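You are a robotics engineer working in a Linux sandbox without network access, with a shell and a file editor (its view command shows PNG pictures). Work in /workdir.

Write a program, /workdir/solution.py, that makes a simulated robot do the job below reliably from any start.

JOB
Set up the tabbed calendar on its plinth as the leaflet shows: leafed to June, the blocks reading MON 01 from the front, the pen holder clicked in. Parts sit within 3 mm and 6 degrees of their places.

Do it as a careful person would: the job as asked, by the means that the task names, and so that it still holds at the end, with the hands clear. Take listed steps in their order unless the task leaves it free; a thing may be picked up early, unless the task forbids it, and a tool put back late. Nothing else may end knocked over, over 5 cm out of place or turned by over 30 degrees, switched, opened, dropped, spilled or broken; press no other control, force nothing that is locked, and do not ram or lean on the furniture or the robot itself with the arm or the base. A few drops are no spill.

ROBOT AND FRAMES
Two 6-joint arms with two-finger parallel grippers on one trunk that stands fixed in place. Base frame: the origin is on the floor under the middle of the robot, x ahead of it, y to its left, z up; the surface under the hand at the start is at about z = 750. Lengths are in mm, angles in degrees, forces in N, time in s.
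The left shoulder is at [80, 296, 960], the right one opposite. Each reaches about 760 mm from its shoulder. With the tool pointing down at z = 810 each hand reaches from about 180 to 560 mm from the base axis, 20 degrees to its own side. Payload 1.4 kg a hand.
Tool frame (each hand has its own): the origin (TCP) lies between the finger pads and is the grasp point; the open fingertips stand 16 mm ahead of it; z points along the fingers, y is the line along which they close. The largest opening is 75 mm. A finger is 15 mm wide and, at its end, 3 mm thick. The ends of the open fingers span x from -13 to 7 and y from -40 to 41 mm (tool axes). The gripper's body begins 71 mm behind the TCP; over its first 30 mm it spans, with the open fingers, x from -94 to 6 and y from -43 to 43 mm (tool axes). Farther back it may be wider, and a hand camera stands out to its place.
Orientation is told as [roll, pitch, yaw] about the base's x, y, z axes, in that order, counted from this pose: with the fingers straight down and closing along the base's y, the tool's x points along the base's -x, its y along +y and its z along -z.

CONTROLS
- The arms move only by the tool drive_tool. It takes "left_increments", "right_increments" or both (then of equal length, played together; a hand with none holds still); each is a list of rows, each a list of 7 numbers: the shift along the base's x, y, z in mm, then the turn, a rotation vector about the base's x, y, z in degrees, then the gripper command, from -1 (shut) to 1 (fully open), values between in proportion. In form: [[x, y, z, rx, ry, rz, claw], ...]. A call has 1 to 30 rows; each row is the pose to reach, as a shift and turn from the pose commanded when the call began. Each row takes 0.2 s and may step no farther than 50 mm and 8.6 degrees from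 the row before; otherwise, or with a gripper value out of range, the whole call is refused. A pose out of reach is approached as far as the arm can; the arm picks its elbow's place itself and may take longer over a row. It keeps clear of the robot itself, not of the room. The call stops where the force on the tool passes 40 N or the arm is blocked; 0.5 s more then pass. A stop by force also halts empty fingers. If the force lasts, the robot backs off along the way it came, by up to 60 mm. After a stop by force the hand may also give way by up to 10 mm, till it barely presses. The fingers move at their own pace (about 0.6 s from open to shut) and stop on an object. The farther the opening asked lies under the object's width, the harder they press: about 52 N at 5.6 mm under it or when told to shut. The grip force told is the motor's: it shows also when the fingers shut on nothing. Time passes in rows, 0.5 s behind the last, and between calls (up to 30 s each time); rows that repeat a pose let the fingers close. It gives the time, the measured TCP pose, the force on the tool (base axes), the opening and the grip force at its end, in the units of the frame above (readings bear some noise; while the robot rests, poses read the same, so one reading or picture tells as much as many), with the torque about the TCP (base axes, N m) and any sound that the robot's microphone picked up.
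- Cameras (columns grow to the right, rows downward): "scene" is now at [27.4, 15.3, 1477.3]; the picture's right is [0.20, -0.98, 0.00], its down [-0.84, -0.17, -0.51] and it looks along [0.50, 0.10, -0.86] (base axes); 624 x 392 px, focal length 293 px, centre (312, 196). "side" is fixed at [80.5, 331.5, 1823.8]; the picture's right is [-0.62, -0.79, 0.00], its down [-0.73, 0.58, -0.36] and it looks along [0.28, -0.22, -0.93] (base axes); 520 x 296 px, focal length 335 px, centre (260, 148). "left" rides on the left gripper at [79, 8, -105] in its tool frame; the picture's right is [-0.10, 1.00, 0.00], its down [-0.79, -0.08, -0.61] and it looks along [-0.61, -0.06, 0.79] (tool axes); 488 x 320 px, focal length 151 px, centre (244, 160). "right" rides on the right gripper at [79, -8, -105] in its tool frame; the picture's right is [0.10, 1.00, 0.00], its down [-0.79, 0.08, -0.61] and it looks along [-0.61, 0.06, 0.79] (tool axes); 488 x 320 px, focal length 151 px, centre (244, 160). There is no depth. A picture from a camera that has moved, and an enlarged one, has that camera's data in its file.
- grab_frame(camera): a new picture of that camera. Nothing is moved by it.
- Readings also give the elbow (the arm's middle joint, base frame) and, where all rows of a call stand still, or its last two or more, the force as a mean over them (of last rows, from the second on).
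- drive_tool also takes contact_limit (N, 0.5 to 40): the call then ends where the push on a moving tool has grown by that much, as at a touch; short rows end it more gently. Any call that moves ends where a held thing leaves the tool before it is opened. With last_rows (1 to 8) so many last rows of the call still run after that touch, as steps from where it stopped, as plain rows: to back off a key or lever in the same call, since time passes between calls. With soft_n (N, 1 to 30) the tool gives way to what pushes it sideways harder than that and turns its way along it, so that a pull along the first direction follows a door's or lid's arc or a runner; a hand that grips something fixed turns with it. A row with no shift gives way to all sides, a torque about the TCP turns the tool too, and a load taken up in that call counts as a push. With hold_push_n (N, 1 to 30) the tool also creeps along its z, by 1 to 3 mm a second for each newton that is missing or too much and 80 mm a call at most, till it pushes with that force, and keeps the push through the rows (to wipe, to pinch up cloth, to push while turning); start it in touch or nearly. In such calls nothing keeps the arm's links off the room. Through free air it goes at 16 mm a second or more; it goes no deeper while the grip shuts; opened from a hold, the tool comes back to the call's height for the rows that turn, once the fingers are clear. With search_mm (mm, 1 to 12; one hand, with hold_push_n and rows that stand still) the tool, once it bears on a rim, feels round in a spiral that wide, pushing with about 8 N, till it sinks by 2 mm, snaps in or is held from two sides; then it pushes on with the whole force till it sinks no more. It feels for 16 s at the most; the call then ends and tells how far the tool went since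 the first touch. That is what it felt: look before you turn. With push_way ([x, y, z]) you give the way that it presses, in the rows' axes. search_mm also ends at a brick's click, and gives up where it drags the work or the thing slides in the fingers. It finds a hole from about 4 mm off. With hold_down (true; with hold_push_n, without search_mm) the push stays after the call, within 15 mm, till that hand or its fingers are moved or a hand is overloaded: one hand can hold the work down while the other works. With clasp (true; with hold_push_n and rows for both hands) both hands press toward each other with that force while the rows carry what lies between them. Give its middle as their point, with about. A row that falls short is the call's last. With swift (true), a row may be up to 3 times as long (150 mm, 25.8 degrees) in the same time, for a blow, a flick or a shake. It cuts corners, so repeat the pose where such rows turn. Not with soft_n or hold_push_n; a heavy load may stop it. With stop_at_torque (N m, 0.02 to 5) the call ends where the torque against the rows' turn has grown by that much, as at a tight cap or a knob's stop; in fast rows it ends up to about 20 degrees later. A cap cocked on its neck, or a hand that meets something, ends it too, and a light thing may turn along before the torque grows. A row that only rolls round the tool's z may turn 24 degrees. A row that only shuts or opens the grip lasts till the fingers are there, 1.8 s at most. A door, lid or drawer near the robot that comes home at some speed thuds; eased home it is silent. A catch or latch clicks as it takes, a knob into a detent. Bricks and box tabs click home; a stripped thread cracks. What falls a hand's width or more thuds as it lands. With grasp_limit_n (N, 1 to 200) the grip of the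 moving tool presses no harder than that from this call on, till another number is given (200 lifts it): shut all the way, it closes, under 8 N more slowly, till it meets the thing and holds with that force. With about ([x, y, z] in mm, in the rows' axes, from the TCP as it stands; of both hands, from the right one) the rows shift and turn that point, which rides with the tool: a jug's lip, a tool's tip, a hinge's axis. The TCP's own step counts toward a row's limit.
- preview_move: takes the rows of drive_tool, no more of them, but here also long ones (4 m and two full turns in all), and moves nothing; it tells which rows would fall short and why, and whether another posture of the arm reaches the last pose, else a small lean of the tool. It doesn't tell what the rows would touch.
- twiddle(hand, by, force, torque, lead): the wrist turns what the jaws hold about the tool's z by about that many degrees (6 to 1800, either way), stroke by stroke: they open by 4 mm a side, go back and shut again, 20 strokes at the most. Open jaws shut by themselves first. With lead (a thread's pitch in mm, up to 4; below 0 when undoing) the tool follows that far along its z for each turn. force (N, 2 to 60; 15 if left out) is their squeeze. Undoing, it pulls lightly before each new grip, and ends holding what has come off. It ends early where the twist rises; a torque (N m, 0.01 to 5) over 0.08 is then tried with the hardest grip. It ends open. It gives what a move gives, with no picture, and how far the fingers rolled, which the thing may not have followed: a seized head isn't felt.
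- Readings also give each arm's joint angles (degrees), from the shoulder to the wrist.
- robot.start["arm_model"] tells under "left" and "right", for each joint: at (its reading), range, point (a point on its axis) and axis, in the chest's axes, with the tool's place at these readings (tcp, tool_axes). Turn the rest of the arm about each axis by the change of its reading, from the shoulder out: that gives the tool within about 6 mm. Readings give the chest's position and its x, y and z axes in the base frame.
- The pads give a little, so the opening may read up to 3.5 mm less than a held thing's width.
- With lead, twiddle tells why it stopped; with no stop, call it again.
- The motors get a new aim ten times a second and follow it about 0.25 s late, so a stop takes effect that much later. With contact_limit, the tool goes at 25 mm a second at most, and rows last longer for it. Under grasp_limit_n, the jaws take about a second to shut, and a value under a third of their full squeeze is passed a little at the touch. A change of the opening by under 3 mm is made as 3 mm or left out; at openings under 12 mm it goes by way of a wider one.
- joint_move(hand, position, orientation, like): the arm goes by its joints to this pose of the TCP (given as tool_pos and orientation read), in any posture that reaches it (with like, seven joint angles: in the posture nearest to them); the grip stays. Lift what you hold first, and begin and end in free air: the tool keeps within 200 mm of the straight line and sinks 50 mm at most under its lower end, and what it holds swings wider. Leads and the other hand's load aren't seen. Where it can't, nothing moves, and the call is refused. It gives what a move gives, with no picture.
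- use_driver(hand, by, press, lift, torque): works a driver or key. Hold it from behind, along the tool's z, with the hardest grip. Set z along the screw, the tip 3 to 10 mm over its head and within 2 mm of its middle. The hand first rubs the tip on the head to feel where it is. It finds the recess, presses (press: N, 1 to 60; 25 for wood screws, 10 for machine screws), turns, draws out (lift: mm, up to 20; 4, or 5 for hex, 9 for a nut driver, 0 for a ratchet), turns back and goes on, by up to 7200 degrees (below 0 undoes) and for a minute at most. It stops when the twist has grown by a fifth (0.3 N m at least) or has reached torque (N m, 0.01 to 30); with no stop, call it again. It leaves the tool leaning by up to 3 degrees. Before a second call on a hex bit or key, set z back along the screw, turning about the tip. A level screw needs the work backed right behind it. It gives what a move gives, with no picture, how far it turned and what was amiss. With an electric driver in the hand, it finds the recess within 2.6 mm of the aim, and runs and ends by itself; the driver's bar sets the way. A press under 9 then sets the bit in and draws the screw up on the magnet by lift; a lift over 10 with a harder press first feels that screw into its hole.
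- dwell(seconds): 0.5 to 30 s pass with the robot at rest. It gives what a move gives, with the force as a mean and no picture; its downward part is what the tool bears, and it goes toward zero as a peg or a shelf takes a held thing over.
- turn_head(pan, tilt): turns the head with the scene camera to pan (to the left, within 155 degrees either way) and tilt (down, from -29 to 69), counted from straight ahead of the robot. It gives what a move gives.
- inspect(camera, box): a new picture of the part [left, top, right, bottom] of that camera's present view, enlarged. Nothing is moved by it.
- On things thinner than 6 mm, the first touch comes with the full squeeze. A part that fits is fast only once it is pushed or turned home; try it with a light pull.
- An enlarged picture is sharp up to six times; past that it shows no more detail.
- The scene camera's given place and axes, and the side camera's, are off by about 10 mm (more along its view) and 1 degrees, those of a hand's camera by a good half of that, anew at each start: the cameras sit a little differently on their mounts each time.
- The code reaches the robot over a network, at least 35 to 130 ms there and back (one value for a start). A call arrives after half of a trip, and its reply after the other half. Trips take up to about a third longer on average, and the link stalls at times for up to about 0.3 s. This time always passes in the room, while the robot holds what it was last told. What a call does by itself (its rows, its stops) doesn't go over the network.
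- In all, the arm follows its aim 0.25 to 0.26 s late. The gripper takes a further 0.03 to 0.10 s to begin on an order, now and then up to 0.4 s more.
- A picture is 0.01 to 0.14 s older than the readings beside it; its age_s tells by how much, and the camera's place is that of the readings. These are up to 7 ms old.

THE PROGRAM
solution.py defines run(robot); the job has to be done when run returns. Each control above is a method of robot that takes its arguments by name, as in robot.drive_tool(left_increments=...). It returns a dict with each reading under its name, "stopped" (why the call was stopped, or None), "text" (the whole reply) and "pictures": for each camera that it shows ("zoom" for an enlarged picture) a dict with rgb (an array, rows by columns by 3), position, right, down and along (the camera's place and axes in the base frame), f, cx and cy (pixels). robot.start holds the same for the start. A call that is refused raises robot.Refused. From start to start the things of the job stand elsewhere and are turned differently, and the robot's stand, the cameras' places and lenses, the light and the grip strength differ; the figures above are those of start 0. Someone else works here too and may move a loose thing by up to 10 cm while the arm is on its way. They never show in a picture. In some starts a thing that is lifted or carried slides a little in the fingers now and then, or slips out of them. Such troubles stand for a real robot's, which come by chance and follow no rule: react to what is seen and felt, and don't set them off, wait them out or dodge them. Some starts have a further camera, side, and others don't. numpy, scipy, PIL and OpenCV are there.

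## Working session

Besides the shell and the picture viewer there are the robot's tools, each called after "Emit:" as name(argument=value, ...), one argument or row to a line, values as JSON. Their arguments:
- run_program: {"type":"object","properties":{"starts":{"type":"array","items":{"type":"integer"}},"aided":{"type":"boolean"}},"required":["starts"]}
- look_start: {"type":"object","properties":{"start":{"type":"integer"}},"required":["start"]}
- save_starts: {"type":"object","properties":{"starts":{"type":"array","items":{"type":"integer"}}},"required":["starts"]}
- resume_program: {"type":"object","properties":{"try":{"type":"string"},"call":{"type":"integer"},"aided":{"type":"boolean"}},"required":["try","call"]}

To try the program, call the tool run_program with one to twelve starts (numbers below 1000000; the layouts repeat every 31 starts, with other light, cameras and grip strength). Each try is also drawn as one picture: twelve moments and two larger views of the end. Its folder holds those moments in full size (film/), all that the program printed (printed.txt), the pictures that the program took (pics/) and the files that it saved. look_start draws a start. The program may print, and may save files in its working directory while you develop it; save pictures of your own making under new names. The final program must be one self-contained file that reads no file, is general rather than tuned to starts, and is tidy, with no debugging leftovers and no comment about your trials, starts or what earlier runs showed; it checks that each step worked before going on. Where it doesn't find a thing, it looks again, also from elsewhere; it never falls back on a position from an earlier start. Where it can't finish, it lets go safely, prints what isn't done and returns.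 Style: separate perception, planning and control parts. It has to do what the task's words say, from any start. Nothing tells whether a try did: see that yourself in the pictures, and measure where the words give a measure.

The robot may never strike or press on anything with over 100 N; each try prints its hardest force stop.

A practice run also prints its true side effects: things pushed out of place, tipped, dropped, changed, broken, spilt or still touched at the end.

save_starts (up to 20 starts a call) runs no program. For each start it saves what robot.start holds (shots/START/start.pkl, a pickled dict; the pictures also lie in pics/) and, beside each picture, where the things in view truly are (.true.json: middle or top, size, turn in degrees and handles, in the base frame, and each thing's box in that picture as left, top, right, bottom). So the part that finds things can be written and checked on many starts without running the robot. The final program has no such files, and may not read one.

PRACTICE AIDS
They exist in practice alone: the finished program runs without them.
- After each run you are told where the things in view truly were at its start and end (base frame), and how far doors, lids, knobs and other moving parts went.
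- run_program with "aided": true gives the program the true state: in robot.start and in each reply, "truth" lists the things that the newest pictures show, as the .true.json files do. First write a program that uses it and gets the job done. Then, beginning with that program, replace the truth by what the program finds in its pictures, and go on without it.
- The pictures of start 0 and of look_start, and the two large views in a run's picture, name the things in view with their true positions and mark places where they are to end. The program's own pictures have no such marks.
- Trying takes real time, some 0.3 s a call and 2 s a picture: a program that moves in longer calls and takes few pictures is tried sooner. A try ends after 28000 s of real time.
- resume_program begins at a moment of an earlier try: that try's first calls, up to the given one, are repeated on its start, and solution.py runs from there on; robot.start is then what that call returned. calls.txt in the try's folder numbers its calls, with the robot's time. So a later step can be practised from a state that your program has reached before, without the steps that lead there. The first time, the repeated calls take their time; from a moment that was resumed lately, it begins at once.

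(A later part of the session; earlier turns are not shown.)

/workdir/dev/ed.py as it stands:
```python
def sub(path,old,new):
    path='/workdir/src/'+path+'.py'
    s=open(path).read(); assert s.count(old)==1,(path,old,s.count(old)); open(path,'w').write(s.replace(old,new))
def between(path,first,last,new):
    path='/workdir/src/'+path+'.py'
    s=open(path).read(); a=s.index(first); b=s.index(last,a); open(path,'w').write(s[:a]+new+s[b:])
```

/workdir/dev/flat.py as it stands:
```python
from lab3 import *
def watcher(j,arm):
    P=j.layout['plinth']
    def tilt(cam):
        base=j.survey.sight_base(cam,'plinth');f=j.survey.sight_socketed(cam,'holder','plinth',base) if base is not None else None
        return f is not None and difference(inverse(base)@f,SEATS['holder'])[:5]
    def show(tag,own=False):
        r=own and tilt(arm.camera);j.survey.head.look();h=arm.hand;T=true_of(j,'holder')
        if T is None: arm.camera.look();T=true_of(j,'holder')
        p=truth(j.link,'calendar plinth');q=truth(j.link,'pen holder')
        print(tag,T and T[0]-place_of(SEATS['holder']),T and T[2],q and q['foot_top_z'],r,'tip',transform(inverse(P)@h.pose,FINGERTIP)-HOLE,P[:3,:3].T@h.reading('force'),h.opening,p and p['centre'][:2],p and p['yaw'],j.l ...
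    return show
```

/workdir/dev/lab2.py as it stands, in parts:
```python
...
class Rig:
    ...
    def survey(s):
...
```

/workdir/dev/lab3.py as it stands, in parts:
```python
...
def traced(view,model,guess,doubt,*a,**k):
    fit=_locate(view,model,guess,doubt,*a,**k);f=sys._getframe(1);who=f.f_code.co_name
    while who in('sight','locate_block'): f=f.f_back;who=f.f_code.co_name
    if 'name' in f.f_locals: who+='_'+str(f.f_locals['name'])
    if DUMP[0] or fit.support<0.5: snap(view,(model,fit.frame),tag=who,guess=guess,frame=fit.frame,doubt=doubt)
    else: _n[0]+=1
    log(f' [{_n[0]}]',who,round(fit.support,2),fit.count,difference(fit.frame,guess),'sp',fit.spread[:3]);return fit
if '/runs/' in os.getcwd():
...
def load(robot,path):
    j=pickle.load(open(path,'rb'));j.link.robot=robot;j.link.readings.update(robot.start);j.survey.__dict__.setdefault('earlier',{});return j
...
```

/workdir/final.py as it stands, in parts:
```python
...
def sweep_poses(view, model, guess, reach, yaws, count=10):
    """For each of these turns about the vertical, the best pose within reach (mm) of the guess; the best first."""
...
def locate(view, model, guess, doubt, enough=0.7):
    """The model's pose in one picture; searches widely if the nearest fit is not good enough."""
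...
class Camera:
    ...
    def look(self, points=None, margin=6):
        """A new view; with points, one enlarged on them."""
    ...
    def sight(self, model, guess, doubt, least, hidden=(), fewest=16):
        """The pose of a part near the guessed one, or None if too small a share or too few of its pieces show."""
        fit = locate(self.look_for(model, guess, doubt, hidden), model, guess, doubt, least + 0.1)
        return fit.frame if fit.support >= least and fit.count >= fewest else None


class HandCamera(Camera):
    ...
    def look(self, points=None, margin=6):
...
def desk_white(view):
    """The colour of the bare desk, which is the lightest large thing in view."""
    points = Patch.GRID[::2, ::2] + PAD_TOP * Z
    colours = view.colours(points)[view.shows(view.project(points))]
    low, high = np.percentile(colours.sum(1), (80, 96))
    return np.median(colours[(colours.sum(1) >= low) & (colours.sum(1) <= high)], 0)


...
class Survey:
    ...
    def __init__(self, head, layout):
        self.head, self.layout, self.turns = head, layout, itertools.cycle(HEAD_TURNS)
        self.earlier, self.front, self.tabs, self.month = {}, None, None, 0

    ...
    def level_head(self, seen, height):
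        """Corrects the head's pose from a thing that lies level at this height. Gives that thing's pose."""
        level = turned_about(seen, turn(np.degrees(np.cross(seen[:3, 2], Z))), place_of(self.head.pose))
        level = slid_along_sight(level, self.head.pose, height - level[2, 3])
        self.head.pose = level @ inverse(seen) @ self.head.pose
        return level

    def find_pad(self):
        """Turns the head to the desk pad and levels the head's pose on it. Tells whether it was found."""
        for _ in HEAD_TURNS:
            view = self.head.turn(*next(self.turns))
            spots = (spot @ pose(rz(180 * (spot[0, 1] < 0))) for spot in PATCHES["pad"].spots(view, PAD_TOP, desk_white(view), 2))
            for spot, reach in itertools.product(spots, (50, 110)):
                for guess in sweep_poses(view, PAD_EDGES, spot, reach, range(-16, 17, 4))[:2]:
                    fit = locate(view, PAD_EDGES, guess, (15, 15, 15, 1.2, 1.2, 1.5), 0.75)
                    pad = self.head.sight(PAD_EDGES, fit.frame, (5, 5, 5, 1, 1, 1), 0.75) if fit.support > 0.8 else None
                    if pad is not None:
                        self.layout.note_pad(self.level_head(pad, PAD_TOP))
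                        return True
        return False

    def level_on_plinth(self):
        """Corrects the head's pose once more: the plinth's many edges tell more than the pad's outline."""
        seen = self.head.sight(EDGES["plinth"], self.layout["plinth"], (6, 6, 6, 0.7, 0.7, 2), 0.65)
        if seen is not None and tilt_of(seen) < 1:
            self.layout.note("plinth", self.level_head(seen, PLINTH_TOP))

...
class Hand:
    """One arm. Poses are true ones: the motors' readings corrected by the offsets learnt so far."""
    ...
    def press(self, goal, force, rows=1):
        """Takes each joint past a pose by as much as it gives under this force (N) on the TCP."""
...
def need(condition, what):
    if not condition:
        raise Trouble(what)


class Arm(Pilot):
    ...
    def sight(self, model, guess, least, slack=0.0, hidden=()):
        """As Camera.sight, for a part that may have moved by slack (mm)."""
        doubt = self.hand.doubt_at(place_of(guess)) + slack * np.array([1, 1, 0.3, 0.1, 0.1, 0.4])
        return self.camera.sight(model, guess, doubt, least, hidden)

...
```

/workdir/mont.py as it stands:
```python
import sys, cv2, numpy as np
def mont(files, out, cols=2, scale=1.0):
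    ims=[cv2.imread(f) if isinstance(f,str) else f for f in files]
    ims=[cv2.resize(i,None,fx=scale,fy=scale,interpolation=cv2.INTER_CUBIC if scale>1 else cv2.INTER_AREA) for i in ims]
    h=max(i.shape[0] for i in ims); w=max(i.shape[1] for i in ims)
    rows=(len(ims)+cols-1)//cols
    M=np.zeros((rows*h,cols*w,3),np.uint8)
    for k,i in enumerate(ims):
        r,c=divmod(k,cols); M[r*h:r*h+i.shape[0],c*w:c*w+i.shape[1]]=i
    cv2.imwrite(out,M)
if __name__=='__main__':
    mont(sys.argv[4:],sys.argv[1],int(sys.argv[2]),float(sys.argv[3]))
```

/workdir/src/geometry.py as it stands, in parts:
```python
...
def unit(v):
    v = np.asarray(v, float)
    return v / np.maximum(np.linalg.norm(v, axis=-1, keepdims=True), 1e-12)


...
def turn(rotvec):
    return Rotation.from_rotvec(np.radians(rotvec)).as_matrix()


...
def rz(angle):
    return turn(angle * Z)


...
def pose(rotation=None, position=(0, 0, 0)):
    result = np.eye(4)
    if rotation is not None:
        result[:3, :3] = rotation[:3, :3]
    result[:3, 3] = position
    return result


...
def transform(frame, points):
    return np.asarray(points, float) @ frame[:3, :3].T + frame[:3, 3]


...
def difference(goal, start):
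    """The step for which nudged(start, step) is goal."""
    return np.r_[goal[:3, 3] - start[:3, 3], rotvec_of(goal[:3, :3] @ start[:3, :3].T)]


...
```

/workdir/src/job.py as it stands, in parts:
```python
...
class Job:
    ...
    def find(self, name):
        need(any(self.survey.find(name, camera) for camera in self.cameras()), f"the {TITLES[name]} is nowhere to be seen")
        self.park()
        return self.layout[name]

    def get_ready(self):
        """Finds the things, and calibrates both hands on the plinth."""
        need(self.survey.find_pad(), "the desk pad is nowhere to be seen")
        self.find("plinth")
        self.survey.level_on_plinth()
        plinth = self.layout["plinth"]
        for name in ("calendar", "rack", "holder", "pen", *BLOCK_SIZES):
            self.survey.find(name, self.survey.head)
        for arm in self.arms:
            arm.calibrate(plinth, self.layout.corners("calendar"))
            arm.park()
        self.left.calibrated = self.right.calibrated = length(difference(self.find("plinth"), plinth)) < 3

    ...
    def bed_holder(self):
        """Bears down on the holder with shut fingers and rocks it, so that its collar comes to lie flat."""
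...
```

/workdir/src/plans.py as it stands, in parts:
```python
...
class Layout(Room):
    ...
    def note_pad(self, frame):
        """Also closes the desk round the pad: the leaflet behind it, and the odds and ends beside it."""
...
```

View /workdir/runs/087_start99/film.png

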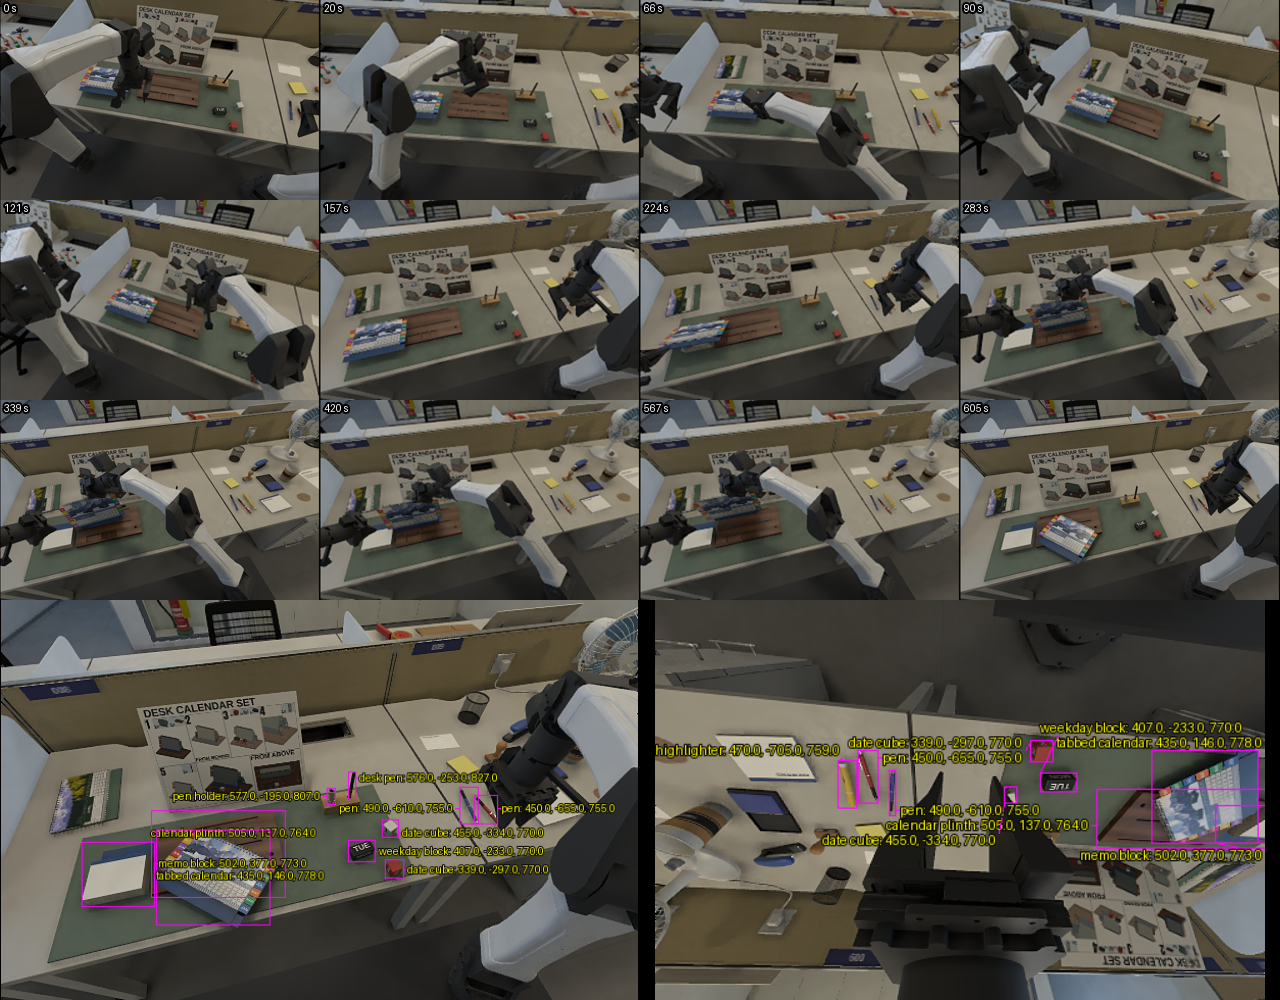

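```bash
cd /workdir && awk '/call 58 t/{p=1} p' runs/087_start99/log.txt | grep -v -E 'sight_block|sight_socketed|find_pad|measure_mount' | sed -E 's/ +/ /g; s/\[ /[/g; s/ sp .*//' | cut -c1-110 | awk 'NR<=78'; cat dev/replay.py
```

```text
## get_ready None call 58 t 82.2 
## is_ready False call 58 t 82.2 
 [47] sight_large_plinth 0.55 148 [-0.5 13.2 -0.1 -0. 0.1 0. ]
 [48] level_on_plinth 0.65 173 [2.1 21.6 -3.7 -0.2 -0.4 -0.1]
 [49] sight_large_calendar 0.65 85 [-0.8 -6.3 -0.1 0. 0.1 0.1]
 [50] sight_large_rack 0.95 44 [0. -6.4 -0.2 0. -0. 0.1]
 [51] sight_large_rack 0.94 45 [-0. -0. -0.2 0. -0. 0. ]
 [53] sight_large_rack 0.96 46 [-0. -0. -0.2 0. -0. -0. ]
 [59] calibrate 0.95 197 [12.4 71. -1.4 1.2 -0.5 -0.9]
 [60] calibrate 0.7 147 [0.9 2.8 5. -2.4 0.1 -0.2]
 [61] calibrate 0.84 187 [1.3 1.9 -0.7 0.4 0.4 -0. ]
 [62] calibrate 0.85 176 [-1.1 -5. 2. -0.9 -0.3 -0.3]
 [63] calibrate 0.7 143 [-0.4 -1.6 0.5 -0.4 -0. -0.1]
 [65] calibrate 0.9 185 [14.3 71.1 4.3 0.6 -0. -1.6]
 [66] calibrate 0.78 179 [-1.6 4.8 0.9 -0.2 -0.7 -0.1]
 [67] calibrate 0.7 157 [1.1 0.5 1.8 -0.1 0.2 -0. ]
 [68] calibrate 0.73 190 [3.2 -1.7 -2.1 0. -0.1 -0.6]
 [69] calibrate 0.71 146 [-0.1 -3.7 -2.6 -0.4 0.5 -0.6]
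 [70] sight_large_plinth 0.66 161 [-0.2 21.4 -0.1 -0. 0.1 0. ]
## get_ready None call 99 t 145.8 
## is_ready False call 99 t 145.8 
 [73] sight_large_plinth 0.64 157 [-3.3 12.1 -0.1 0. 0.1 -0. ]
 [74] level_on_plinth 0.68 185 [3.2 1.4 -5.3 -0.1 -0.6 -0.1]
 [75] sight_large_calendar 0.71 92 [-13.3 13.7 -0.1 -0. 0.1 -0. ]
 [76] sight_large_rack 0.97 48 [-14. 10.4 -0. -0. 0. -0.2]
 [77] sight_large_rack 0.99 45 [-0.1 -0. 0.1 -0. 0. -0. ]
 [79] sight_large_rack 0.99 45 [0. 0. 0.1 -0. 0. -0. ]
 [99] calibrate 0.89 207 [28.1 37.8 2.1 1.4 -0.5 -0.8]
 [100] calibrate 0.68 151 [-0.8 -1.9 0.3 -1.2 0.1 -0.3]
 [101] calibrate 0.81 183 [0.5 0.6 -2. 0. 0.5 0. ]
 [102] calibrate 0.83 190 [1.4 1.2 -0.9 0.2 0.3 0.2]
 [103] calibrate 0.65 149 [-1.4 0.2 0.4 0.1 0.1 0.2]
 [105] calibrate 0.91 231 [28.7 36.6 2.5 0.6 -0.2 -1.7]
 [106] calibrate 0.7 139 [-0. -1.6 0.1 -0.7 0.6 -0.5]
 [107] calibrate 0.72 143 [1. 3. 1.6 0.1 -0.2 0.7]
 [108] calibrate 0.79 191 [-0.6 1.9 2.5 0.6 0.3 0. ]
 [109] calibrate 0.75 186 [1.3 -0.1 1.2 0.4 0.3 -0.3]
 [110] sight_large_plinth 0.67 171 [-0. 0.2 -0. 0. 0. 0. ]
## get_ready None call 142 t 207.3 
## is_ready True call 142 t 207.3 
 [111] sight_large_plinth 0.69 174 [0. 0.5 -0. 0. -0. -0. ]
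## plinth_is_handy True call 143 t 207.3 
## calendar_stands False call 143 t 207.3 
 [112] sight_large_plinth 0.69 174 [-0. -0. -0. -0. 0. -0.]
 [113] sight_large_calendar 0.72 93 [-0.1 -0.1 -0.1 -0. 0. -0. ]
 [114] learn_print 0.78 101 [-2.5 -1.1 3.4 0.4 0.7 0.2]
 [115] lift_calendar 0.97 209 [-0.3 -43.6 -0.4 0.7 0.8 -0.3]
 [116] lift_calendar 0.92 199 [-1.9 4.5 -4.1 0. 0.8 0.7]
 [117] take_by_rings 0.86 192 [-5.6 -0.8 -4.6 1.2 1.6 -2. ]
 [118] take_by_rings 0.79 193 [4.6 -1.9 -4.3 0.5 0.5 -0.5]
 [119] swing_open 0.05 13 [-1.8 -2.9 -1.6 -0.3 -2.6 -2.1]
 [120] watch_calendar 0.82 184 [-0.5 0.8 -7.2 -0.6 -3.7 -0.3]
 [121] watch_calendar 0.83 120 [-0.6 -2.3 -1. 0. -0. -0.2]
 [122] watch_calendar 0.78 176 [-0.2 -2.6 -0.3 0.1 -0.1 -0.2]
 [123] watch_calendar 0.75 94 [-0.5 -2.3 -1.1 -0. -0. -0.3]
 [124] watch_calendar 0.81 185 [-2.2 -0.5 -1.3 -0.1 -0.1 -0. ]
 [125] watch_calendar 0.78 86 [-0.6 -2.2 -1.2 0. 0. -0.2]
 [126] watch_calendar 0.81 190 [0. -2.6 -1.2 0.1 0.3 -0.2]
 [127] watch_calendar 0.79 79 [-0.5 -2.3 -1.3 0. 0.1 -0.2]
 [128] watch_calendar 0.81 188 [-0.6 -2.4 -2.3 -0.1 0.2 -0.2]
 [129] watch_calendar 0.79 79 [-0.6 -2.3 -1.3 0. 0.2 -0.3]
## stand_calendar None call 207 t 294.4 
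 [130] inspect_calendar 0.8 57 [1.5 39.2 3.4 0.4 1.7 0.6]
 [131] inspect_calendar 0.45 62 [0. -0.7 -0. 0. -0. 0. ]
 [132] sight_large_plinth 0.4 50 [0. -1.2 0. 0. -0. 0. ]
 [133] sight_large_plinth 0.71 87 [-1. 0.8 0.1 0. -0. 0.4]
 [134] inspect_calendar 0.77 55 [1.9 -0.1 3.4 0.3 1.7 0.6]
 [135] inspect_calendar 0.68 84 [0. -0. 0. -0. -0. 0.]
## calendar_stands False [2.4 0. 0. ] m0 call 215 t 302.6 cale[2.6 1.7 -0.8] 1/76
 [136] take_by_rings 0.74 170 [-2.1 -39.3 -4. -0.2 -0.9 0.1]
 [137] watch_calendar 0.85 177 [5.4 -5.4 -11.5 -11.8 0.6 -5.8]
 [138] watch_calendar 0.56 88 [0.9 -3.9 -2.9 0.3 -1. -0.3]
## TROUBLE stand_calendar the calendar's back board has swung in call 238 t 339.0 [0.0, 11.6]
## calendar_stands False call 247 t 351.6 
 [142] sight_large_plinth 0.86 219 [0. 0.3 0.1 0. 0. -0. ]
 [143] swing_open 0.06 13 [-8.1 -5.7 -4. 1.8 -3.3 -5.2]
 [144] watch_calendar 0.8 169 [-4.6 -4. -3.7 0.1 -1.9 -0.1]
 [145] watch_calendar 0.59 82 [0.3 -3.2 -2.2 0.2 -0.8 -0.3]
from lab3 import *
import glob,json,types,warnings
warnings.simplefilter('ignore')
def pic(path):
    d=json.load(open(path[:-3]+'json'));d['rgb']=cv2.imread(path)[:,:,::-1].copy();return d
class Fake:
    def __init__(s,run):
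        s.files=[f for f in sorted(glob.glob(run+'/pics/*.png')) if '/000_' not in f];s.k=0
        s.robot=types.SimpleNamespace(start={'pictures':{'scene':pic(run+'/pics/000_scene.png')}})
    def call(s,*a,**k): pass
    def picture(s,cam,box=None): s.k+=1;return pic(s.files[s.k-1])
def head_of(run):
    link=Fake(run);s=Survey(Camera(link,'scene'),Layout());assert s.find_pad();return s,link
```

```bash
cd /workdir && grep -n "^def \|^class " src/vision.py; sed -n '/^def edge_pieces/,/^class Patch/p' src/vision.py
```

```text
10:class View:
68:class Edges:
155:def edge_pieces(view, model, frame):
168:def edge_strength(rise, level, tints):
175:def find_edges(view, model, frame, reach):
206:def flat_pictures(view, squares, half):
216:def peak_of(scores):
226:class Prints:
251:def find_prints(view, prints, frame, reach):
260:class Fit:
267:def fit_pose(sources, guess, doubt, reaches, start):
301:def rank_poses(view, model, frames, blur):
320:def search_pose(view, model, guess, doubt, size, seed):
340:def sweep_poses(view, model, guess, reach, yaws, count=10):
352:def locate(view, model, guess, doubt, enough=0.7):
371:def changed_places(view, before):
381:def tones_of(colours, white):
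387:class Patch:
def edge_pieces(view, model, frame):
    """Where the model's visible pieces lie: ends in space and in the picture, normals, tints."""
    ends, sides, tints = model.seen_from(transform(inverse(frame), view.eye))
    ends, sides = transform(frame, ends), sides @ frame[:3, :3].T
    pixels = view.project(ends)
    along = pixels[:, 1] - pixels[:, 0]
    normals = unit(along[:, ::-1] * [1, -1])
    toward = view.project(ends.mean(1) + sides) - view.project(ends.mean(1))
    normals *= np.where((normals * toward).sum(-1) < 0, -1, 1)[:, None]
    keep = view.shows(pixels).all(1) & (np.linalg.norm(along, axis=-1) > 1.5)
    return ends[keep], pixels[keep], normals[keep], tints[keep]


def edge_strength(rise, level, tints):
    """How much like the wanted edge each colour step is, for its brightness."""
    tinted = np.abs(tints).sum(-1) > 0
    strength = np.where(tinted, np.maximum((rise * tints).sum(-1), 0), np.linalg.norm(rise, axis=-1))
    return strength, strength / (level + 25)


def find_edges(view, model, frame, reach):
    """For each visible piece, the edge found within reach (mm) to its sides.

    Gives the pieces' middles, the pixels found, the edges' normals and their clearness (0 to 1).
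    """
    ends, pixels, normals, tints = edge_pieces(view, model, frame)
    middles = ends.mean(1)
    if not len(ends):
        return middles, pixels[:, 0], normals, np.zeros(0)
    depth = np.maximum((middles - view.eye) @ view.camera[:3, 2], 20)
    span = np.clip(reach * view.focal / depth, 2.0, 70.0)
    steps = np.arange(-int(span.max()) - 3, int(span.max()) + 3.1, 0.5)
    share = np.linspace(0.08, 0.92, 6)[None, :, None]
    base = pixels[:, :1] * (1 - share) + pixels[:, 1:] * share
    probes = base[:, :, None] + steps[:, None] * normals[:, None, None]
    profile = view.read(view.smooth, probes).mean(1)
    rise = profile[:, 4:] - profile[:, :-4]
    steps = steps[2:-2]
    strength, contrast = edge_strength(rise, profile[:, 2:-2].mean(-1), tints[:, None])
    peaks = np.zeros_like(strength, bool)
    peaks[:, 1:-1] = (strength[:, 1:-1] >= strength[:, :-2]) & (strength[:, 1:-1] > strength[:, 2:])
    peaks &= (np.abs(steps) <= span[:, None]) & view.shows(probes[:, 2, 2:-2])
    clear = contrast / (contrast + 0.15) * peaks
    best = np.clip((clear * np.exp(-0.7 * (steps / span[:, None]) ** 2)).argmax(1), 1, len(steps) - 2)
    rows = np.arange(len(best))
    before, at, after = (strength[rows, best + k] for k in (-1, 0, 1))
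    fraction = np.clip(0.5 * (after - before) / np.maximum(2 * at - before - after, 1e-6), -0.5, 0.5)
    found = view.project(middles) + (steps[best] + 0.5 * fraction)[:, None] * normals
    return middles, found, normals, np.clip((clear[rows, best] - 0.15) / 0.4, 0, 1)


def flat_pictures(view, squares, half):
    """The squares (frames, z outward) as seen from straight above, a pixel to a mm."""
    grid = np.arange(-half - 0.25, half + 0.3, 0.5)
    flat = np.stack(np.meshgrid(grid, grid), -1)
    points = np.einsum("nij,yxj->nyxi", squares[:, :3, :2], flat) + squares[:, None, None, :3, 3]
    fine = view.colours(points)
    return [cv2.GaussianBlur(cv2.resize(each, None, fx=0.5, fy=0.5, interpolation=cv2.INTER_AREA), (0, 0), 0.6)
            for each in fine]


def peak_of(scores):
    """The place of the highest score, counted from the middle, or None if it lies on the border."""
    row, column = np.unravel_index(scores.argmax(), scores.shape)
    if not (0 < row < len(scores) - 1 and 0 < column < len(scores) - 1):
        return None
    lines = np.array([scores[row, column - 1:column + 2], scores[row - 1:row + 2, column]])
    fraction = 0.5 * (lines @ [-1, 0, 1]) / np.maximum(lines @ [-1, 2, -1], 1e-6)
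    return np.array([column, row]) + fraction - (len(scores) - 1) / 2


class Prints:
    """Small pictures of what is printed on a part, each with its square's frame in the part's frame."""

    HALF = 9

    def __init__(self, squares, patterns):
        self.squares, self.patterns = np.array(squares), patterns

    def __getitem__(self, span):
        return Prints(self.squares[span], self.patterns[span])

    def matches(self, view, frame, reach):
        """For each square in view: its number, the pixel where it was found, its likeness, and how squarely it shows."""
        squares = frame @ self.squares
        corners = np.array([transform(square, box_corners([-self.HALF, -self.HALF, 0], [self.HALF, self.HALF, 0]))
                            for square in squares])
        facing = (unit(view.eye - squares[:, :3, 3]) * squares[:, :3, 2]).sum(-1)
        shown = np.flatnonzero((facing > 0.1) & view.shows(view.project(corners)).all(1))
        for k, picture in zip(shown, flat_pictures(view, squares[shown], self.HALF + int(reach) + 2)):
            scores = cv2.matchTemplate(picture, self.patterns[k], cv2.TM_CCOEFF_NORMED)
            peak = peak_of(scores)
            place = transform(squares[k], [0, 0, 0] if peak is None else [*peak, 0])
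            yield k, view.project(place), 0.0 if peak is None else float(scores.max()), facing[k]


def find_prints(view, prints, frame, reach):
    """As find_edges, with each square as two edges: one across the picture, one down it."""
    found = list(prints.matches(view, frame, reach)) * 2
    middles = transform(frame, prints.squares[[each[0] for each in found], :3, 3])
    likeness = np.array([each[2] for each in found])
    return (middles, np.array([each[1] for each in found]).reshape(-1, 2),
            np.repeat(np.eye(2), len(found) // 2, 0), np.clip((likeness - 0.45) / 0.3, 0, 1))


class Fit:
    """A fitted pose, the share and the number of pieces that lie on edges, and its spread."""

    def __init__(self, frame, support, count, spread):
        self.frame, self.support, self.count, self.spread = frame, support, count, spread


def fit_pose(sources, guess, doubt, reaches, start):
    """Moves a part from its guessed pose onto what is found of it. A source is a view and a model.

    doubt tells how far the guess may be off: three shifts and three turns, in the outer axes.
    """
    prior = np.diag(1 / np.square(np.asarray(doubt, float)))
    frame = start
    normal, support, count = prior, 0.0, 0
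    for reach in reaches:
        found = [(find_prints if isinstance(model, Prints) else find_edges)(view, model, frame, reach)
                 for view, model in sources]
        local = [transform(inverse(frame), each[0]) for each in found]
        for _ in range(4):
            normal, pull, near = prior.copy(), prior @ difference(guess, frame), []
            for (view, _), points, (_, pixels, normals, clear) in zip(sources, local, found):
                points = transform(frame, points)
                depth = np.maximum((points - view.eye) @ view.camera[:3, 2], 20)
                at = view.project(points)
                lean = -((at - view.centre) * normals).sum(-1, keepdims=True) / view.focal
                slope = np.c_[normals, lean] @ view.camera[:3, :3].T * (view.focal / depth)[:, None]
                slope = np.c_[slope, np.radians(np.cross(points - frame[:3, 3], slope))]
                miss = ((pixels - at) * normals).sum(-1)
                noise = np.hypot(0.5, 0.15 * view.focal / depth)
                width = np.maximum(noise, 0.3 * reach * view.focal / depth)
                weight = clear / (1 + (miss / width) ** 2) ** 2 / noise ** 2
                normal += slope.T @ (slope * weight[:, None])
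                pull += slope.T @ (miss * weight)
                near.append((np.abs(miss) < 1.6 * noise) * np.minimum(2 * clear, 1))
            frame = nudged(frame, np.linalg.solve(normal, pull))
        near = np.concatenate(near)
        support, count = (float(near.mean()) if len(near) else 0.0), int(near.sum())
    return Fit(frame, support, count, np.sqrt(np.diag(np.linalg.inv(normal))))


def rank_poses(view, model, frames, blur):
    """A score for each of many similar poses: how well the model's edges lie on edges there."""
    frames = np.asarray(frames)
    ends, sides, tints = model.seen_from(transform(inverse(frames[0]), view.eye))
    if not len(ends):
        return np.zeros(len(frames))
    sigma = float(np.clip(blur * view.scale_at(transform(frames[0], ends.mean((0, 1)))), 0.7, 25))
    image = cv2.GaussianBlur(view.rgb, (0, 0), sigma)
    middles = ends.mean(1)
    points = np.concatenate([middles, middles + unit(ends[:, 1] - ends[:, 0]), middles + sides])
    pixels = view.project(points @ frames[:, :3, :3].transpose(0, 2, 1) + frames[:, None, :3, 3])
    centres, ahead, aside = np.split(pixels, 3, axis=1)
    normals = unit((ahead - centres)[..., ::-1] * [1, -1])
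    normals *= np.sign((normals * (aside - centres)).sum(-1, keepdims=True))
    inner, outer = (view.read(image, centres + side * 1.3 * sigma * normals) for side in (1, -1))
    _, contrast = edge_strength(inner - outer, (inner + outer).mean(-1) / 2, tints)
    return np.where(view.shows(centres), contrast / (contrast + 0.2), 0.15).mean(1)


def search_pose(view, model, guess, doubt, size, seed):
    """Narrows a cloud of poses round the guess down on those that suit the picture best."""
    chance = np.random.default_rng(seed)
    doubt = np.asarray(doubt, float)
    mean, spread = np.zeros(6), np.eye(6)
    lever = np.repeat([1.0, np.radians(size)], 3) * doubt
    for _ in range(8):
        draws = chance.multivariate_normal(mean, spread, 300)
        draws[0] = mean
        frames = np.tile(guess, (len(draws), 1, 1))
        frames[:, :3, :3] = turn(draws[:, 3:] * doubt[3:]) @ guess[:3, :3]
        frames[:, :3, 3] += draws[:, :3] * doubt[:3]
        across = np.linalg.eigvalsh(spread * np.outer(lever, lever))[-2]
        blur = np.clip(0.4 * np.sqrt(across), 0.02 * size, 0.08 * size + 1)
        scores = rank_poses(view, model, frames, blur) - 0.001 * (draws ** 2).sum(1)
        best = draws[np.argsort(-scores)[:20]]
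        mean, spread = best[:10].mean(0), 0.85 * np.cov(best.T) + 0.15 * spread
    return nudged(guess, mean * doubt)


def sweep_poses(view, model, guess, reach, yaws, count=10):
    """For each of these turns about the vertical, the best pose within reach (mm) of the guess; the best first."""
    steps = np.linspace(-reach, reach, count + 1)
    ranked = []
    for yaw in yaws:
        turned = turned_about(guess, rz(yaw), transform(guess, model.middle))
        frames = [shifted(turned, [x, y, 0]) for x in steps for y in steps]
        scores = rank_poses(view, model, frames, 1.1 * reach / count)
        ranked.append((scores.max(), frames[scores.argmax()]))
    return [frame for _, frame in sorted(ranked, key=lambda each: -each[0])]


def locate(view, model, guess, doubt, enough=0.7):
    """The model's pose in one picture; searches widely if the nearest fit is not good enough."""
    def worth(fit):
        return fit.count * fit.support - 0.5 * np.square(difference(fit.frame, guess) / doubt).sum()

    def refined(start):
        if model.prints is None:
            return max((fit_pose([(view, model)], guess, doubt, reaches, start) for reaches in ((4, 2.5, 1.5, 1), (1.5, 1.5, 1))), key=worth)
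        start = fit_pose([(view, model.prints)], guess, doubt, (18, 12, 6, 3), start).frame
        return fit_pose([(view, model), (view, model.prints)], guess, doubt, (2, 1.5, 1), start)

    best = refined(guess)
    for seed in range(4):
        if best.support >= enough + 0.1 * (seed == 0):
            break
        best = max(best, refined(search_pose(view, model, guess, doubt, length(model.ends.std((0, 1))), seed)), key=worth)
    return best


def changed_places(view, before):
    """The middles of the patches in which a view differs from an earlier one of the same kind, the largest first."""
    ratio = np.log((view.smooth + 15) / (before.smooth + 15))
    change = np.abs(cv2.GaussianBlur(ratio - np.median(ratio, (0, 1)), (0, 0), 1.0)).max(-1)
    changed = cv2.morphologyEx(np.uint8(change > 0.2) * before.free, cv2.MORPH_CLOSE, np.ones((9, 9)))
    _, _, stats, middles = cv2.connectedComponentsWithStats(changed)
    areas = stats[1:, cv2.CC_STAT_AREA]
    return [middles[k + 1] + 0.5 for k in np.argsort(-areas) if areas[k] > 20]


def tones_of(colours, white):
    """Redness, blueness and brightness, as logarithms and as against this white."""
    logs = np.log((colours + 1) / white)
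    return np.stack([logs[..., 0] - logs[..., 1], logs[..., 2] - logs[..., 1], logs.mean(-1)], -1)


class Patch:
```

```bash
cd /workdir && ./py - <<'E'
from ed import *
sub('vision','''    """A fitted pose, the share and the number of pieces that lie on edges, and its spread."""

    def __init__(self, frame, support, count, spread):
        self.frame, self.support, self.count, self.spread = frame, support, count, spread
''','''    """A fitted pose, with the share and the number of pieces that lie on edges.

    weakest is that share among the pieces that tell of one level shift, for the shift where it is least:
    a long thing that is fitted too far along its length has much support, but not there.
    """

    def __init__(self, frame, found, slopes):
        self.frame, self.support, self.count = frame, float(found.sum() / max(len(found), 1)), int(found.sum())
        ways = unit(slopes)[:, :2]
        self.weakest = eigh(ways.T @ (ways * found[:, None]), ways.T @ ways + 0.01 * np.eye(2), eigvals_only=True)[0]
''')
sub('vision','''    normal, support, count = prior, 0.0, 0
''','')
sub('vision','''            normal, pull, near = prior.copy(), prior @ difference(guess, frame), []
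''','''            normal, pull, near, slopes = prior.copy(), prior @ difference(guess, frame), [], []
''')
sub('vision','''np.minimum(2 * clear, 1))
''','''np.minimum(2 * clear, 1))
                slopes.append(slope[:, :3])
''')
sub('vision','''        near = np.concatenate(near)
        support, count = (float(near.mean()) if len(near) else 0.0), int(near.sum())
    return Fit(frame, support, count, np.sqrt(np.diag(np.linalg.inv(normal))))
''','''    return Fit(frame, np.concatenate(near), np.concatenate(slopes))
''')
sub('survey','''        self.head, self.layout, self.turns = head, layout, itertools.cycle(HEAD_TURNS)''','''        self.head, self.layout = head, layout''')
sub('survey','''    def find_pad(self):
        """Turns the head to the desk pad and levels the head's pose on it. Tells whether it was found."""
        for _ in HEAD_TURNS:
            view = self.head.turn(*next(self.turns))
            spots = (spot @ pose(rz(180 * (spot[0, 1] < 0))) for spot in PATCHES["pad"].spots(view, PAD_TOP, desk_white(view), 2))
            for spot, reach in itertools.product(spots, (50, 110)):
                for guess in sweep_poses(view, PAD_EDGES, spot, reach, range(-16, 17, 4))[:2]:
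                    fit = locate(view, PAD_EDGES, guess, (15, 15, 15, 1.2, 1.2, 1.5), 0.75)
                    pad = self.head.sight(PAD_EDGES, fit.frame, (5, 5, 5, 1, 1, 1), 0.75) if fit.support > 0.8 else None
                    if pad is not None:
                        self.layout.note_pad(self.level_head(pad, PAD_TOP))
                        return True
        return False
''','''    def find_desk(self):
        """Turns the head till it shows the desk pad and the plinth. Tells whether it does."""
        for pan, tilt in HEAD_TURNS:
            if self.find_pad(self.head.turn(pan, tilt)) and self.find("plinth", self.head):
                self.level_on_plinth()
                return True
        return False

    def find_pad(self, view):
        """Levels the head's pose on the desk pad. Tells whether that was found."""
        spots = (spot @ pose(rz(180 * (spot[0, 1] < 0))) for spot in PATCHES["pad"].spots(view, PAD_TOP, desk_white(view), 2))
        for spot, reach in itertools.product(spots, (50, 110)):
            for guess in sweep_poses(view, PAD_EDGES, spot, reach, range(-16, 17, 4))[:2]:
                fit = locate(view, PAD_EDGES, guess, (15, 15, 15, 1.2, 1.2, 1.5), 0.75)
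                pad = self.head.sight(PAD_EDGES, fit.frame, (5, 5, 5, 1, 1, 1), 0.75) if fit.support > 0.8 else None
                if pad is not None:
                    self.layout.note_pad(self.level_head(pad, PAD_TOP))
                    return True
        return False
''')
sub('job','''        need(self.survey.find_pad(), "the desk pad is nowhere to be seen")
        self.find("plinth")
        self.survey.level_on_plinth()
''','''        need(self.survey.find_desk(), "the desk pad with the plinth is nowhere to be seen")
''')
E
grep -n "spread" src/*.py | grep -i "fit\." ; head -20 src/geometry.py; cat src/header.txt | head -40; sed -i "s/'sp',fit.spread\[:3\])/'wk',round(fit.weakest,2))/" dev/lab3.py; grep -n "def unit" -A4 src/geometry.py
for r in "100 387 403" "102 341 357" "96 392 408" "93 421 436"; do set -- $r; echo == $1; ./tr 087_start$1 $2 $3 | grep -E 'press/press|bed_holder/.*press' | sed -E 's/ w .* F / F /; s/^([0-9]+) \S+ (.) \S+ \S+/\1 \2/' | sed -n '1p;4,9p;13p'; done
```

```text
# ======================================================================
# Geometry: poses are 4 x 4 matrices, lengths are mm, angles are degrees
# ======================================================================
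import contextlib
import itertools
from functools import partial

import cv2
import numpy as np
from scipy.spatial.distance import cdist
from scipy.spatial.transform import Rotation

X, Y, Z = np.eye(3)
TOOL_DOWN = np.diag([-1.0, 1.0, -1.0])


def unit(v):
    v = np.asarray(v, float)
    return v / np.maximum(np.linalg.norm(v, axis=-1, keepdims=True), 1e-12)

"""Sets up the tabbed desk calendar: stands it on its plinth, leafs it to June, sets the blocks to MON 01,
clicks the pen holder in and puts the pen into it.

Perception fits edge models of the parts to the pictures. Planning picks grips and free routes.
Control moves the soft arms exactly, and repeats each step till a look shows that it is done.
"""
17:def unit(v):
18-    v = np.asarray(v, float)
19-    return v / np.maximum(np.linalg.norm(v, axis=-1, keepdims=True), 1e-12)
20-
21-
== 100
387 r [407.5, -101.5, 832.5] [-5.0, 0.4, -62.8] F [-3.2, -0.9, 14.7] 
390 r [407.4, -100.6, 828.8] [-5.2, 0.4, -63.3] F [-2.9, -6.7, 28.4] 
391 r [400.9, -105.1, 827.4] [-6.1, 0.1, -62.3] F [4.7, -0.2, 28.5] 
392 r [403.5, -109.2, 827.0] [-6.1, -0.3, -62.4] F [0.6, 2.5, 27.3] 
393 r [413.5, -107.9, 827.0] [-4.3, -0.8, -63.8] F [-6.0, 1.0, 27.7] 
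394 r [411.8, -103.9, 826.5] [-3.7, -0.5, -63.8] F [-1.8, -2.3, 29.1] 
395 r [410.3, -104.2, 826.2] [-4.0, -1.0, -63.1] F [-3.1, -4.9, 28.9] 
399 r [412.7, -103.0, 831.6] [-4.0, -0.9, -63.1] F [-1.4, -0.4, 16.3] 
== 102
341 r [403.4, -102.3, 832.9] [-1.1, -0.7, -58.2] F [-2.5, 0.3, 14.0] 
344 r [401.7, -99.1, 831.7] [-1.2, 0.2, -58.1] F [-0.2, -4.5, 27.5] 
345 r [394.8, -100.5, 830.5] [-2.4, 0.9, -57.4] F [6.3, -0.5, 25.6] 
346 r [395.4, -105.8, 830.2] [-2.9, 0.8, -58.0] F [2.8, 4.8, 27.1] 
347 r [403.9, -104.6, 830.9] [-1.2, 0.4, -58.8] F [-3.6, 1.4, 28.0] 
348 r [401.6, -100.6, 830.4] [-1.0, 0.7, -58.4] F [-0.7, -2.3, 28.5] 
349 r [399.6, -99.1, 830.3] [-1.5, 1.0, -58.4] F [0.2, -4.0, 25.9] 
353 r [402.4, -99.2, 832.7] [-1.0, 0.9, -58.4] F [1.8, -0.3, 14.6] 
== 96
392 r [453.6, -89.5, 832.3] [1.9, -1.0, -61.6] F [-1.5, 0.3, 14.1] 
395 r [451.7, -84.7, 829.5] [2.2, 0.2, -61.4] F [-2.0, -4.1, 26.6] 
396 r [440.3, -85.4, 825.9] [0.1, 1.2, -60.8] F [8.4, -0.1, 28.2] 
397 r [438.3, -96.5, 824.5] [-1.8, 0.8, -61.0] F [1.8, 3.1, 26.5] 
398 r [445.3, -95.8, 828.1] [-0.3, 0.6, -61.9] F [-2.0, 2.6, 28.5] 
399 r [449.4, -88.1, 828.3] [1.5, 0.8, -61.6] F [-0.7, -2.0, 26.4] 
400 r [446.7, -87.2, 828.1] [1.0, 1.1, -61.6] F [0.8, -3.5, 25.9] 
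404 r [450.2, -88.3, 832.2] [1.7, 0.9, -61.9] F [0.6, -0.5, 16.2] 
== 93
421 r [414.0, -17.9, 830.4] [0.9, -1.0, -58.0] F [-1.5, 0.0, 21.4] 
424 r [407.6, -17.8, 825.4] [-0.4, -0.5, -57.6] F [5.4, -1.9, 27.5] 
425 r [409.9, -22.2, 824.4] [-0.6, -0.9, -57.9] F [2.0, 4.0, 25.5] 
426 r [415.0, -21.2, 827.0] [0.5, -0.9, -58.8] F [-5.2, 3.1, 26.4] 
427 r [414.2, -17.2, 828.8] [0.9, -0.6, -58.6] F [-2.3, -2.7, 26.7] 
428 r [411.4, -16.5, 828.5] [0.5, -0.4, -58.0] F [1.8, -2.0, 26.1] 
429 r [408.9, -18.7, 826.3] [-0.4, -0.5, -57.9] F [2.6, 0.9, 25.5] 
433 r [415.0, -15.8, 833.9] [1.3, -0.3, -58.4] F [-2.1, -1.7, 3.4] 
```

```bash
cd /workdir && sed -i 's/^from scipy.spatial.distance import cdist/from scipy.linalg import eigh\nfrom scipy.spatial.distance import cdist/' src/geometry.py && cat > solution.py <<'E'
import sys; sys.path.insert(0,'/workdir/dev')
from flat import *
def run(robot):
    j=load(robot,'/workdir/runs/087_start100/state_378.pkl');a=j.right;h=a.hand;L=j.layout;P=L['plinth']
    show=watcher(j,a);press=Hand.press;n=[0]
    def p(s,goal,force,rows=1):
        r=press(s,goal,force,rows);show(np.round(force));n[0]+=1
        if n[0] in(1,3):
            cv2.imwrite(f'c_{n[0]}h.png',j.survey.head.look(transform(P,[HOLE+40*Z]),1).rgb[:,:,::-1].astype(np.uint8))
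            cv2.imwrite(f'c_{n[0]}r.png',a.camera.look(transform(h.pose,[FINGERTIP]),1).rgb[:,:,::-1].astype(np.uint8))
        return r
    Hand.press=p;DUMP[0]=1
    j.bed_holder();show('end')
E
```

```text
(no output)
```

Emit:
resume_program(
  try="087_start100",
  call=378,
  aided=true,
)

```text
start 100: the program ran to its end; ended at 492 s after 47 calls; force stops 0; side effects: none; picture: runs/088_start100/film.png
truly, at the start (base frame, mm): calendar plinth middle [459.0, 45.0, 764.0], turned -90.0 degrees; date cube middle [275.0, 0.0, 770.0], turned 40.0 degrees; tabbed calendar middle [428.0, 382.0, 794.0], turned -90.0 degrees; weekday block middle [354.0, -212.0, 770.0], turned 173.0 degrees; date cube middle [295.0, -82.0, 770.0], turned 81.0 degrees; desk pen middle [529.0, -248.0, 827.0], turned -90.0 degrees; pen holder middle [530.0, -190.0, 807.0], turned -90.0 degrees; desk pad middle [431.0, 82.0, 752.0], turned -90.0 degrees; back board middle [417.0, 382.0, 792.0], turned to -0.0 degrees (shut 0.0, open 28.0); tabbed january leaf middle [437.0, 380.0, 798.0], turned to -0.0 degrees (shut 0.0, open 329.0); tabbed march leaf middle [437.0, 380.0, 798.0], turned to -0.0 degrees (shut 0.0, open 329.0); tabbed may leaf middle [437.0, 380.0, 797.0], turned to -0.0 degrees (shut 0.0, open 329.0); tabbed july leaf middle [438.0, 380.0, 797.0], turned to -0.0 degrees (shut 0.0, open 329.0); tabbed september leaf middle [438.0, 380.0, 796.0], turned to -0.0 degrees (shut 0.0, open 329.0); tabbed november leaf middle [438.0, 380.0, 796.0], turned to -0.0 degrees (shut 0.0, open 329.0); tabbed february leaf middle [437.0, 384.0, 798.0], turned to -0.0 degrees (shut 0.0, open 329.0)
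truly, at the end (base frame, mm): calendar plinth middle [459.0, 44.0, 764.0], turned -90.0 degrees; date cube middle [396.0, 67.0, 782.0], turned -90.0 degrees; tabbed calendar middle [470.0, 62.0, 855.0], turned -91.0 degrees; weekday block middle [396.0, 124.0, 782.0], turned -90.0 degrees; date cube middle [396.0, 27.0, 782.0], turned -90.0 degrees; desk pen middle [529.0, -248.0, 827.0], turned -90.0 degrees; pen holder middle [404.0, -87.0, 793.0], turned -137.0 degrees; tabbed july leaf middle [470.0, 60.0, 865.0], turned to -0.0 degrees (shut 0.0, open 329.0); tabbed september leaf middle [470.0, 60.0, 865.0], turned to -0.0 degrees (shut 0.0, open 329.0); tabbed november leaf middle [471.0, 60.0, 865.0], turned to -0.0 degrees (shut 0.0, open 329.0); tabbed june leaf middle [469.0, 64.0, 865.0], turned to -0.0 degrees (shut 0.0, open 329.0); tabbed august leaf middle [470.0, 64.0, 865.0], turned to -0.0 degrees (shut 0.0, open 329.0); tabbed october leaf middle [470.0, 64.0, 865.0], turned to -0.0 degrees (shut 0.0, open 329.0); tabbed december leaf middle [471.0, 64.0, 865.0], turned to -0.0 degrees (shut 0.0, open 329.0); tabbed january leaf middle [507.0, 59.0, 864.0], turned to 329.2 degrees (shut 0.0, open 329.0); tabbed march leaf middle [507.0, 59.0, 864.0], turned to 329.2 degrees (shut 0.0, open 329.0)
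truly, parts that move: back board turns from 0 (shut) to 28 (open) degrees: -0 at the start, -0 to 28 on the way, 27.9 at the end; tabbed january leaf turns from 0 (shut) to 329 (open) degrees: -0 at the start, -0 to 329.9 on the way, 329.2 at the end; tabbed march leaf turns from 0 (shut) to 329 (open) degrees: -0 at the start, -0 to 329.3 on the way, 329.2 at the end; tabbed may leaf turns from 0 (shut) to 329 (open) degrees: -0 at the start, -0 to 329.2 on the way, 329.2 at the end; tabbed july leaf turns from 0 (shut) to 329 (open) degrees: -0 at the start, -0 to -0 on the way, -0 at the end; tabbed september leaf turns from 0 (shut) to 329 (open) degrees: -0 at the start, -0 to -0 on the way, -0 at the end; tabbed november leaf turns from 0 (shut) to 329 (open) degrees: -0 at the start, -0 to -0 on the way, -0 at the end; tabbed february leaf turns from 0 (shut) to 329 (open) degrees: -0 at the start, -0 to 329.4 on the way, 329.2 at the end
[-0. -0. -5.] [-0.6 -0.7 28. ] 1 [763.0, 819.0] False tip [ 4.7  0.3 42.6] [ 0.6 -1.4  8.3] 0.0 [459.0, 44.0] -90.0 snap 
[ -0.  -0. -12.] [-0.6 -0.7 28. ] 1 [763.0, 819.0] False tip [ 4.3  0.8 41.8] [ 1.1 -0.3 14.2] 0.0 [459.0, 44.0] -90.0  
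[ -0.  -0. -20.] [-0.6 -0.7 28. ] 1 [763.0, 819.0] False tip [ 4.8  0.8 41.4] [ 0.2 -0.6 22.9] 0.0 [459.0, 44.0] -90.0  
[  6.   0. -26.] [-1.6  1.3 29. ] 6 [762.0, 821.0] False tip [ 4.8  8.4 40.5] [-0.  -5.7 28.1] 0.0 [459.0, 44.0] -90.0  
[  1.   5. -26.] [-4.6  0.3 29. ] 9 [762.0, 822.0] False tip [-6.5  2.6 40.4] [ 3.5 -2.3 26.3] 0.0 [459.0, 44.0] -90.0  
[ -5.   2. -26.] [-4.6 -2.7 29. ] 10 [762.0, 823.0] False tip [-2.8 -9.  35.8] [ 3.5  1.1 26. ] 0.0 [459.0, 44.0] -90.0  
[ -3.  -5. -26.] [-4.6 -2.7 29. ] 10 [762.0, 822.0] False tip [ 0.8 -6.8 35.4] [-4.   1.5 27.4] 0.0 [459.0, 44.0] -90.0  
[  4.  -4. -26.] [-5.6  0.3 29. ] 11 [762.0, 823.0] False tip [-3.9  5.2 37.5] [-1.3 -5.8 27.1] 0.0 [459.0, 44.0] -90.0  
[  2.   2. -26.] [-5.6  0.3 29. ] 12 [762.0, 823.0] False tip [-7.8  3.1 39. ] [ 3.8 -4.1 28.2] 0.0 [459.0, 44.0] -90.0  
[ -1.   3. -26.] [-5.6  0.3 29. ] 12 [762.0, 823.0] False tip [-6.9  0.5 37.1] [ 1.7 -2.4 25.8] 0.0 [459.0, 44.0] -90.0  
[ -3.  -1. -26.] [-5.6 -0.7 30. ] 11 [762.0, 823.0] False tip [-4.3 -3.5 35.6] [ 0.7 -0.2 26.1] 0.0 [459.0, 44.0] -90.0  
[  1.  -3. -26.] [-5.6 -0.7 30. ] 12 [762.0, 823.0] False tip [-4.1  1.5 38.6] [-0.7 -1.5 27.4] 0.0 [459.0, 44.0] -90.0  
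[ -0.  -0. -26.] [-5.6  0.3 30. ] 12 [762.0, 823.0] False tip [-6.6  1.  39.1] [ 0.4  0.9 27.8] 0.0 [459.0, 44.0] -90.0  
[ -0.  -0. -12.] [-5.6  0.3 30. ] 12 [762.0, 823.0] False tip [-7.4  2.8 41.5] [ 0.7 -1.7 14.7] 0.0 [459.0, 44.0] -90.0  
[0. 0. 0.] [-3.6 -1.7 30. ] 7 [763.0, 823.0] False tip [-4.5 -0.5 43.2] [ 1.  -1.6  2.3] 0.0 [459.0, 44.0] -90.0  
end [-3.6 -1.7 30. ] 6 [763.0, 823.0] False tip [-4.  -0.9 83.2] [-0.4  0.1 -1.1] 0.0 [459.0, 44.0] -90.0
```

```bash
cd /workdir && cat runs/088_start100/log.txt | cut -c1-150; python3 mont.py /tmp/a.png 2 0.8 runs/088_start100/dbg_001* runs/088_start100/c_1r.png runs/088_start100/c_3r.png runs/088_start100/c_3h.png; grep -n "FINGERTIP =" src/*.py; sed -n '/^FINGER_INNER/,/^FINGER_HULL/p' src/parts.py
```

```text
 [1] sight_base 0.96 65 [-0.5 -3.4 -2.   0.4 -0.9  0.2] wk 0.92
src/parts.py:298:FINGERTIP = np.array([-3.0, 0, 16])
FINGER_INNER = np.array([[-10.3, 0.8, 13.8], [-18.0, 0.8, 5.8], [-24.5, 0.8, -3.2],
                         [-31.6, 0.8, -15.2], [-39.3, 0.8, -27.2], [-43.0, 0.8, -33.2]])
FINGER_OUTER = np.array([[4.4, 2.5, 14.8], [4.4, 4.0, 6.8], [4.3, 5.9, -3.2], [4.6, 7.5, -13.2],
                         [4.9, 11.5, -23.2], [4.8, 15.8, -33.2], [4.7, 20.1, -43.2]])
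FINGER_HULL = np.array([[5, 0, 16], [-11, 0, 16], [5, 3, 16], [5, 8, -13], [5, 28, -60],
```

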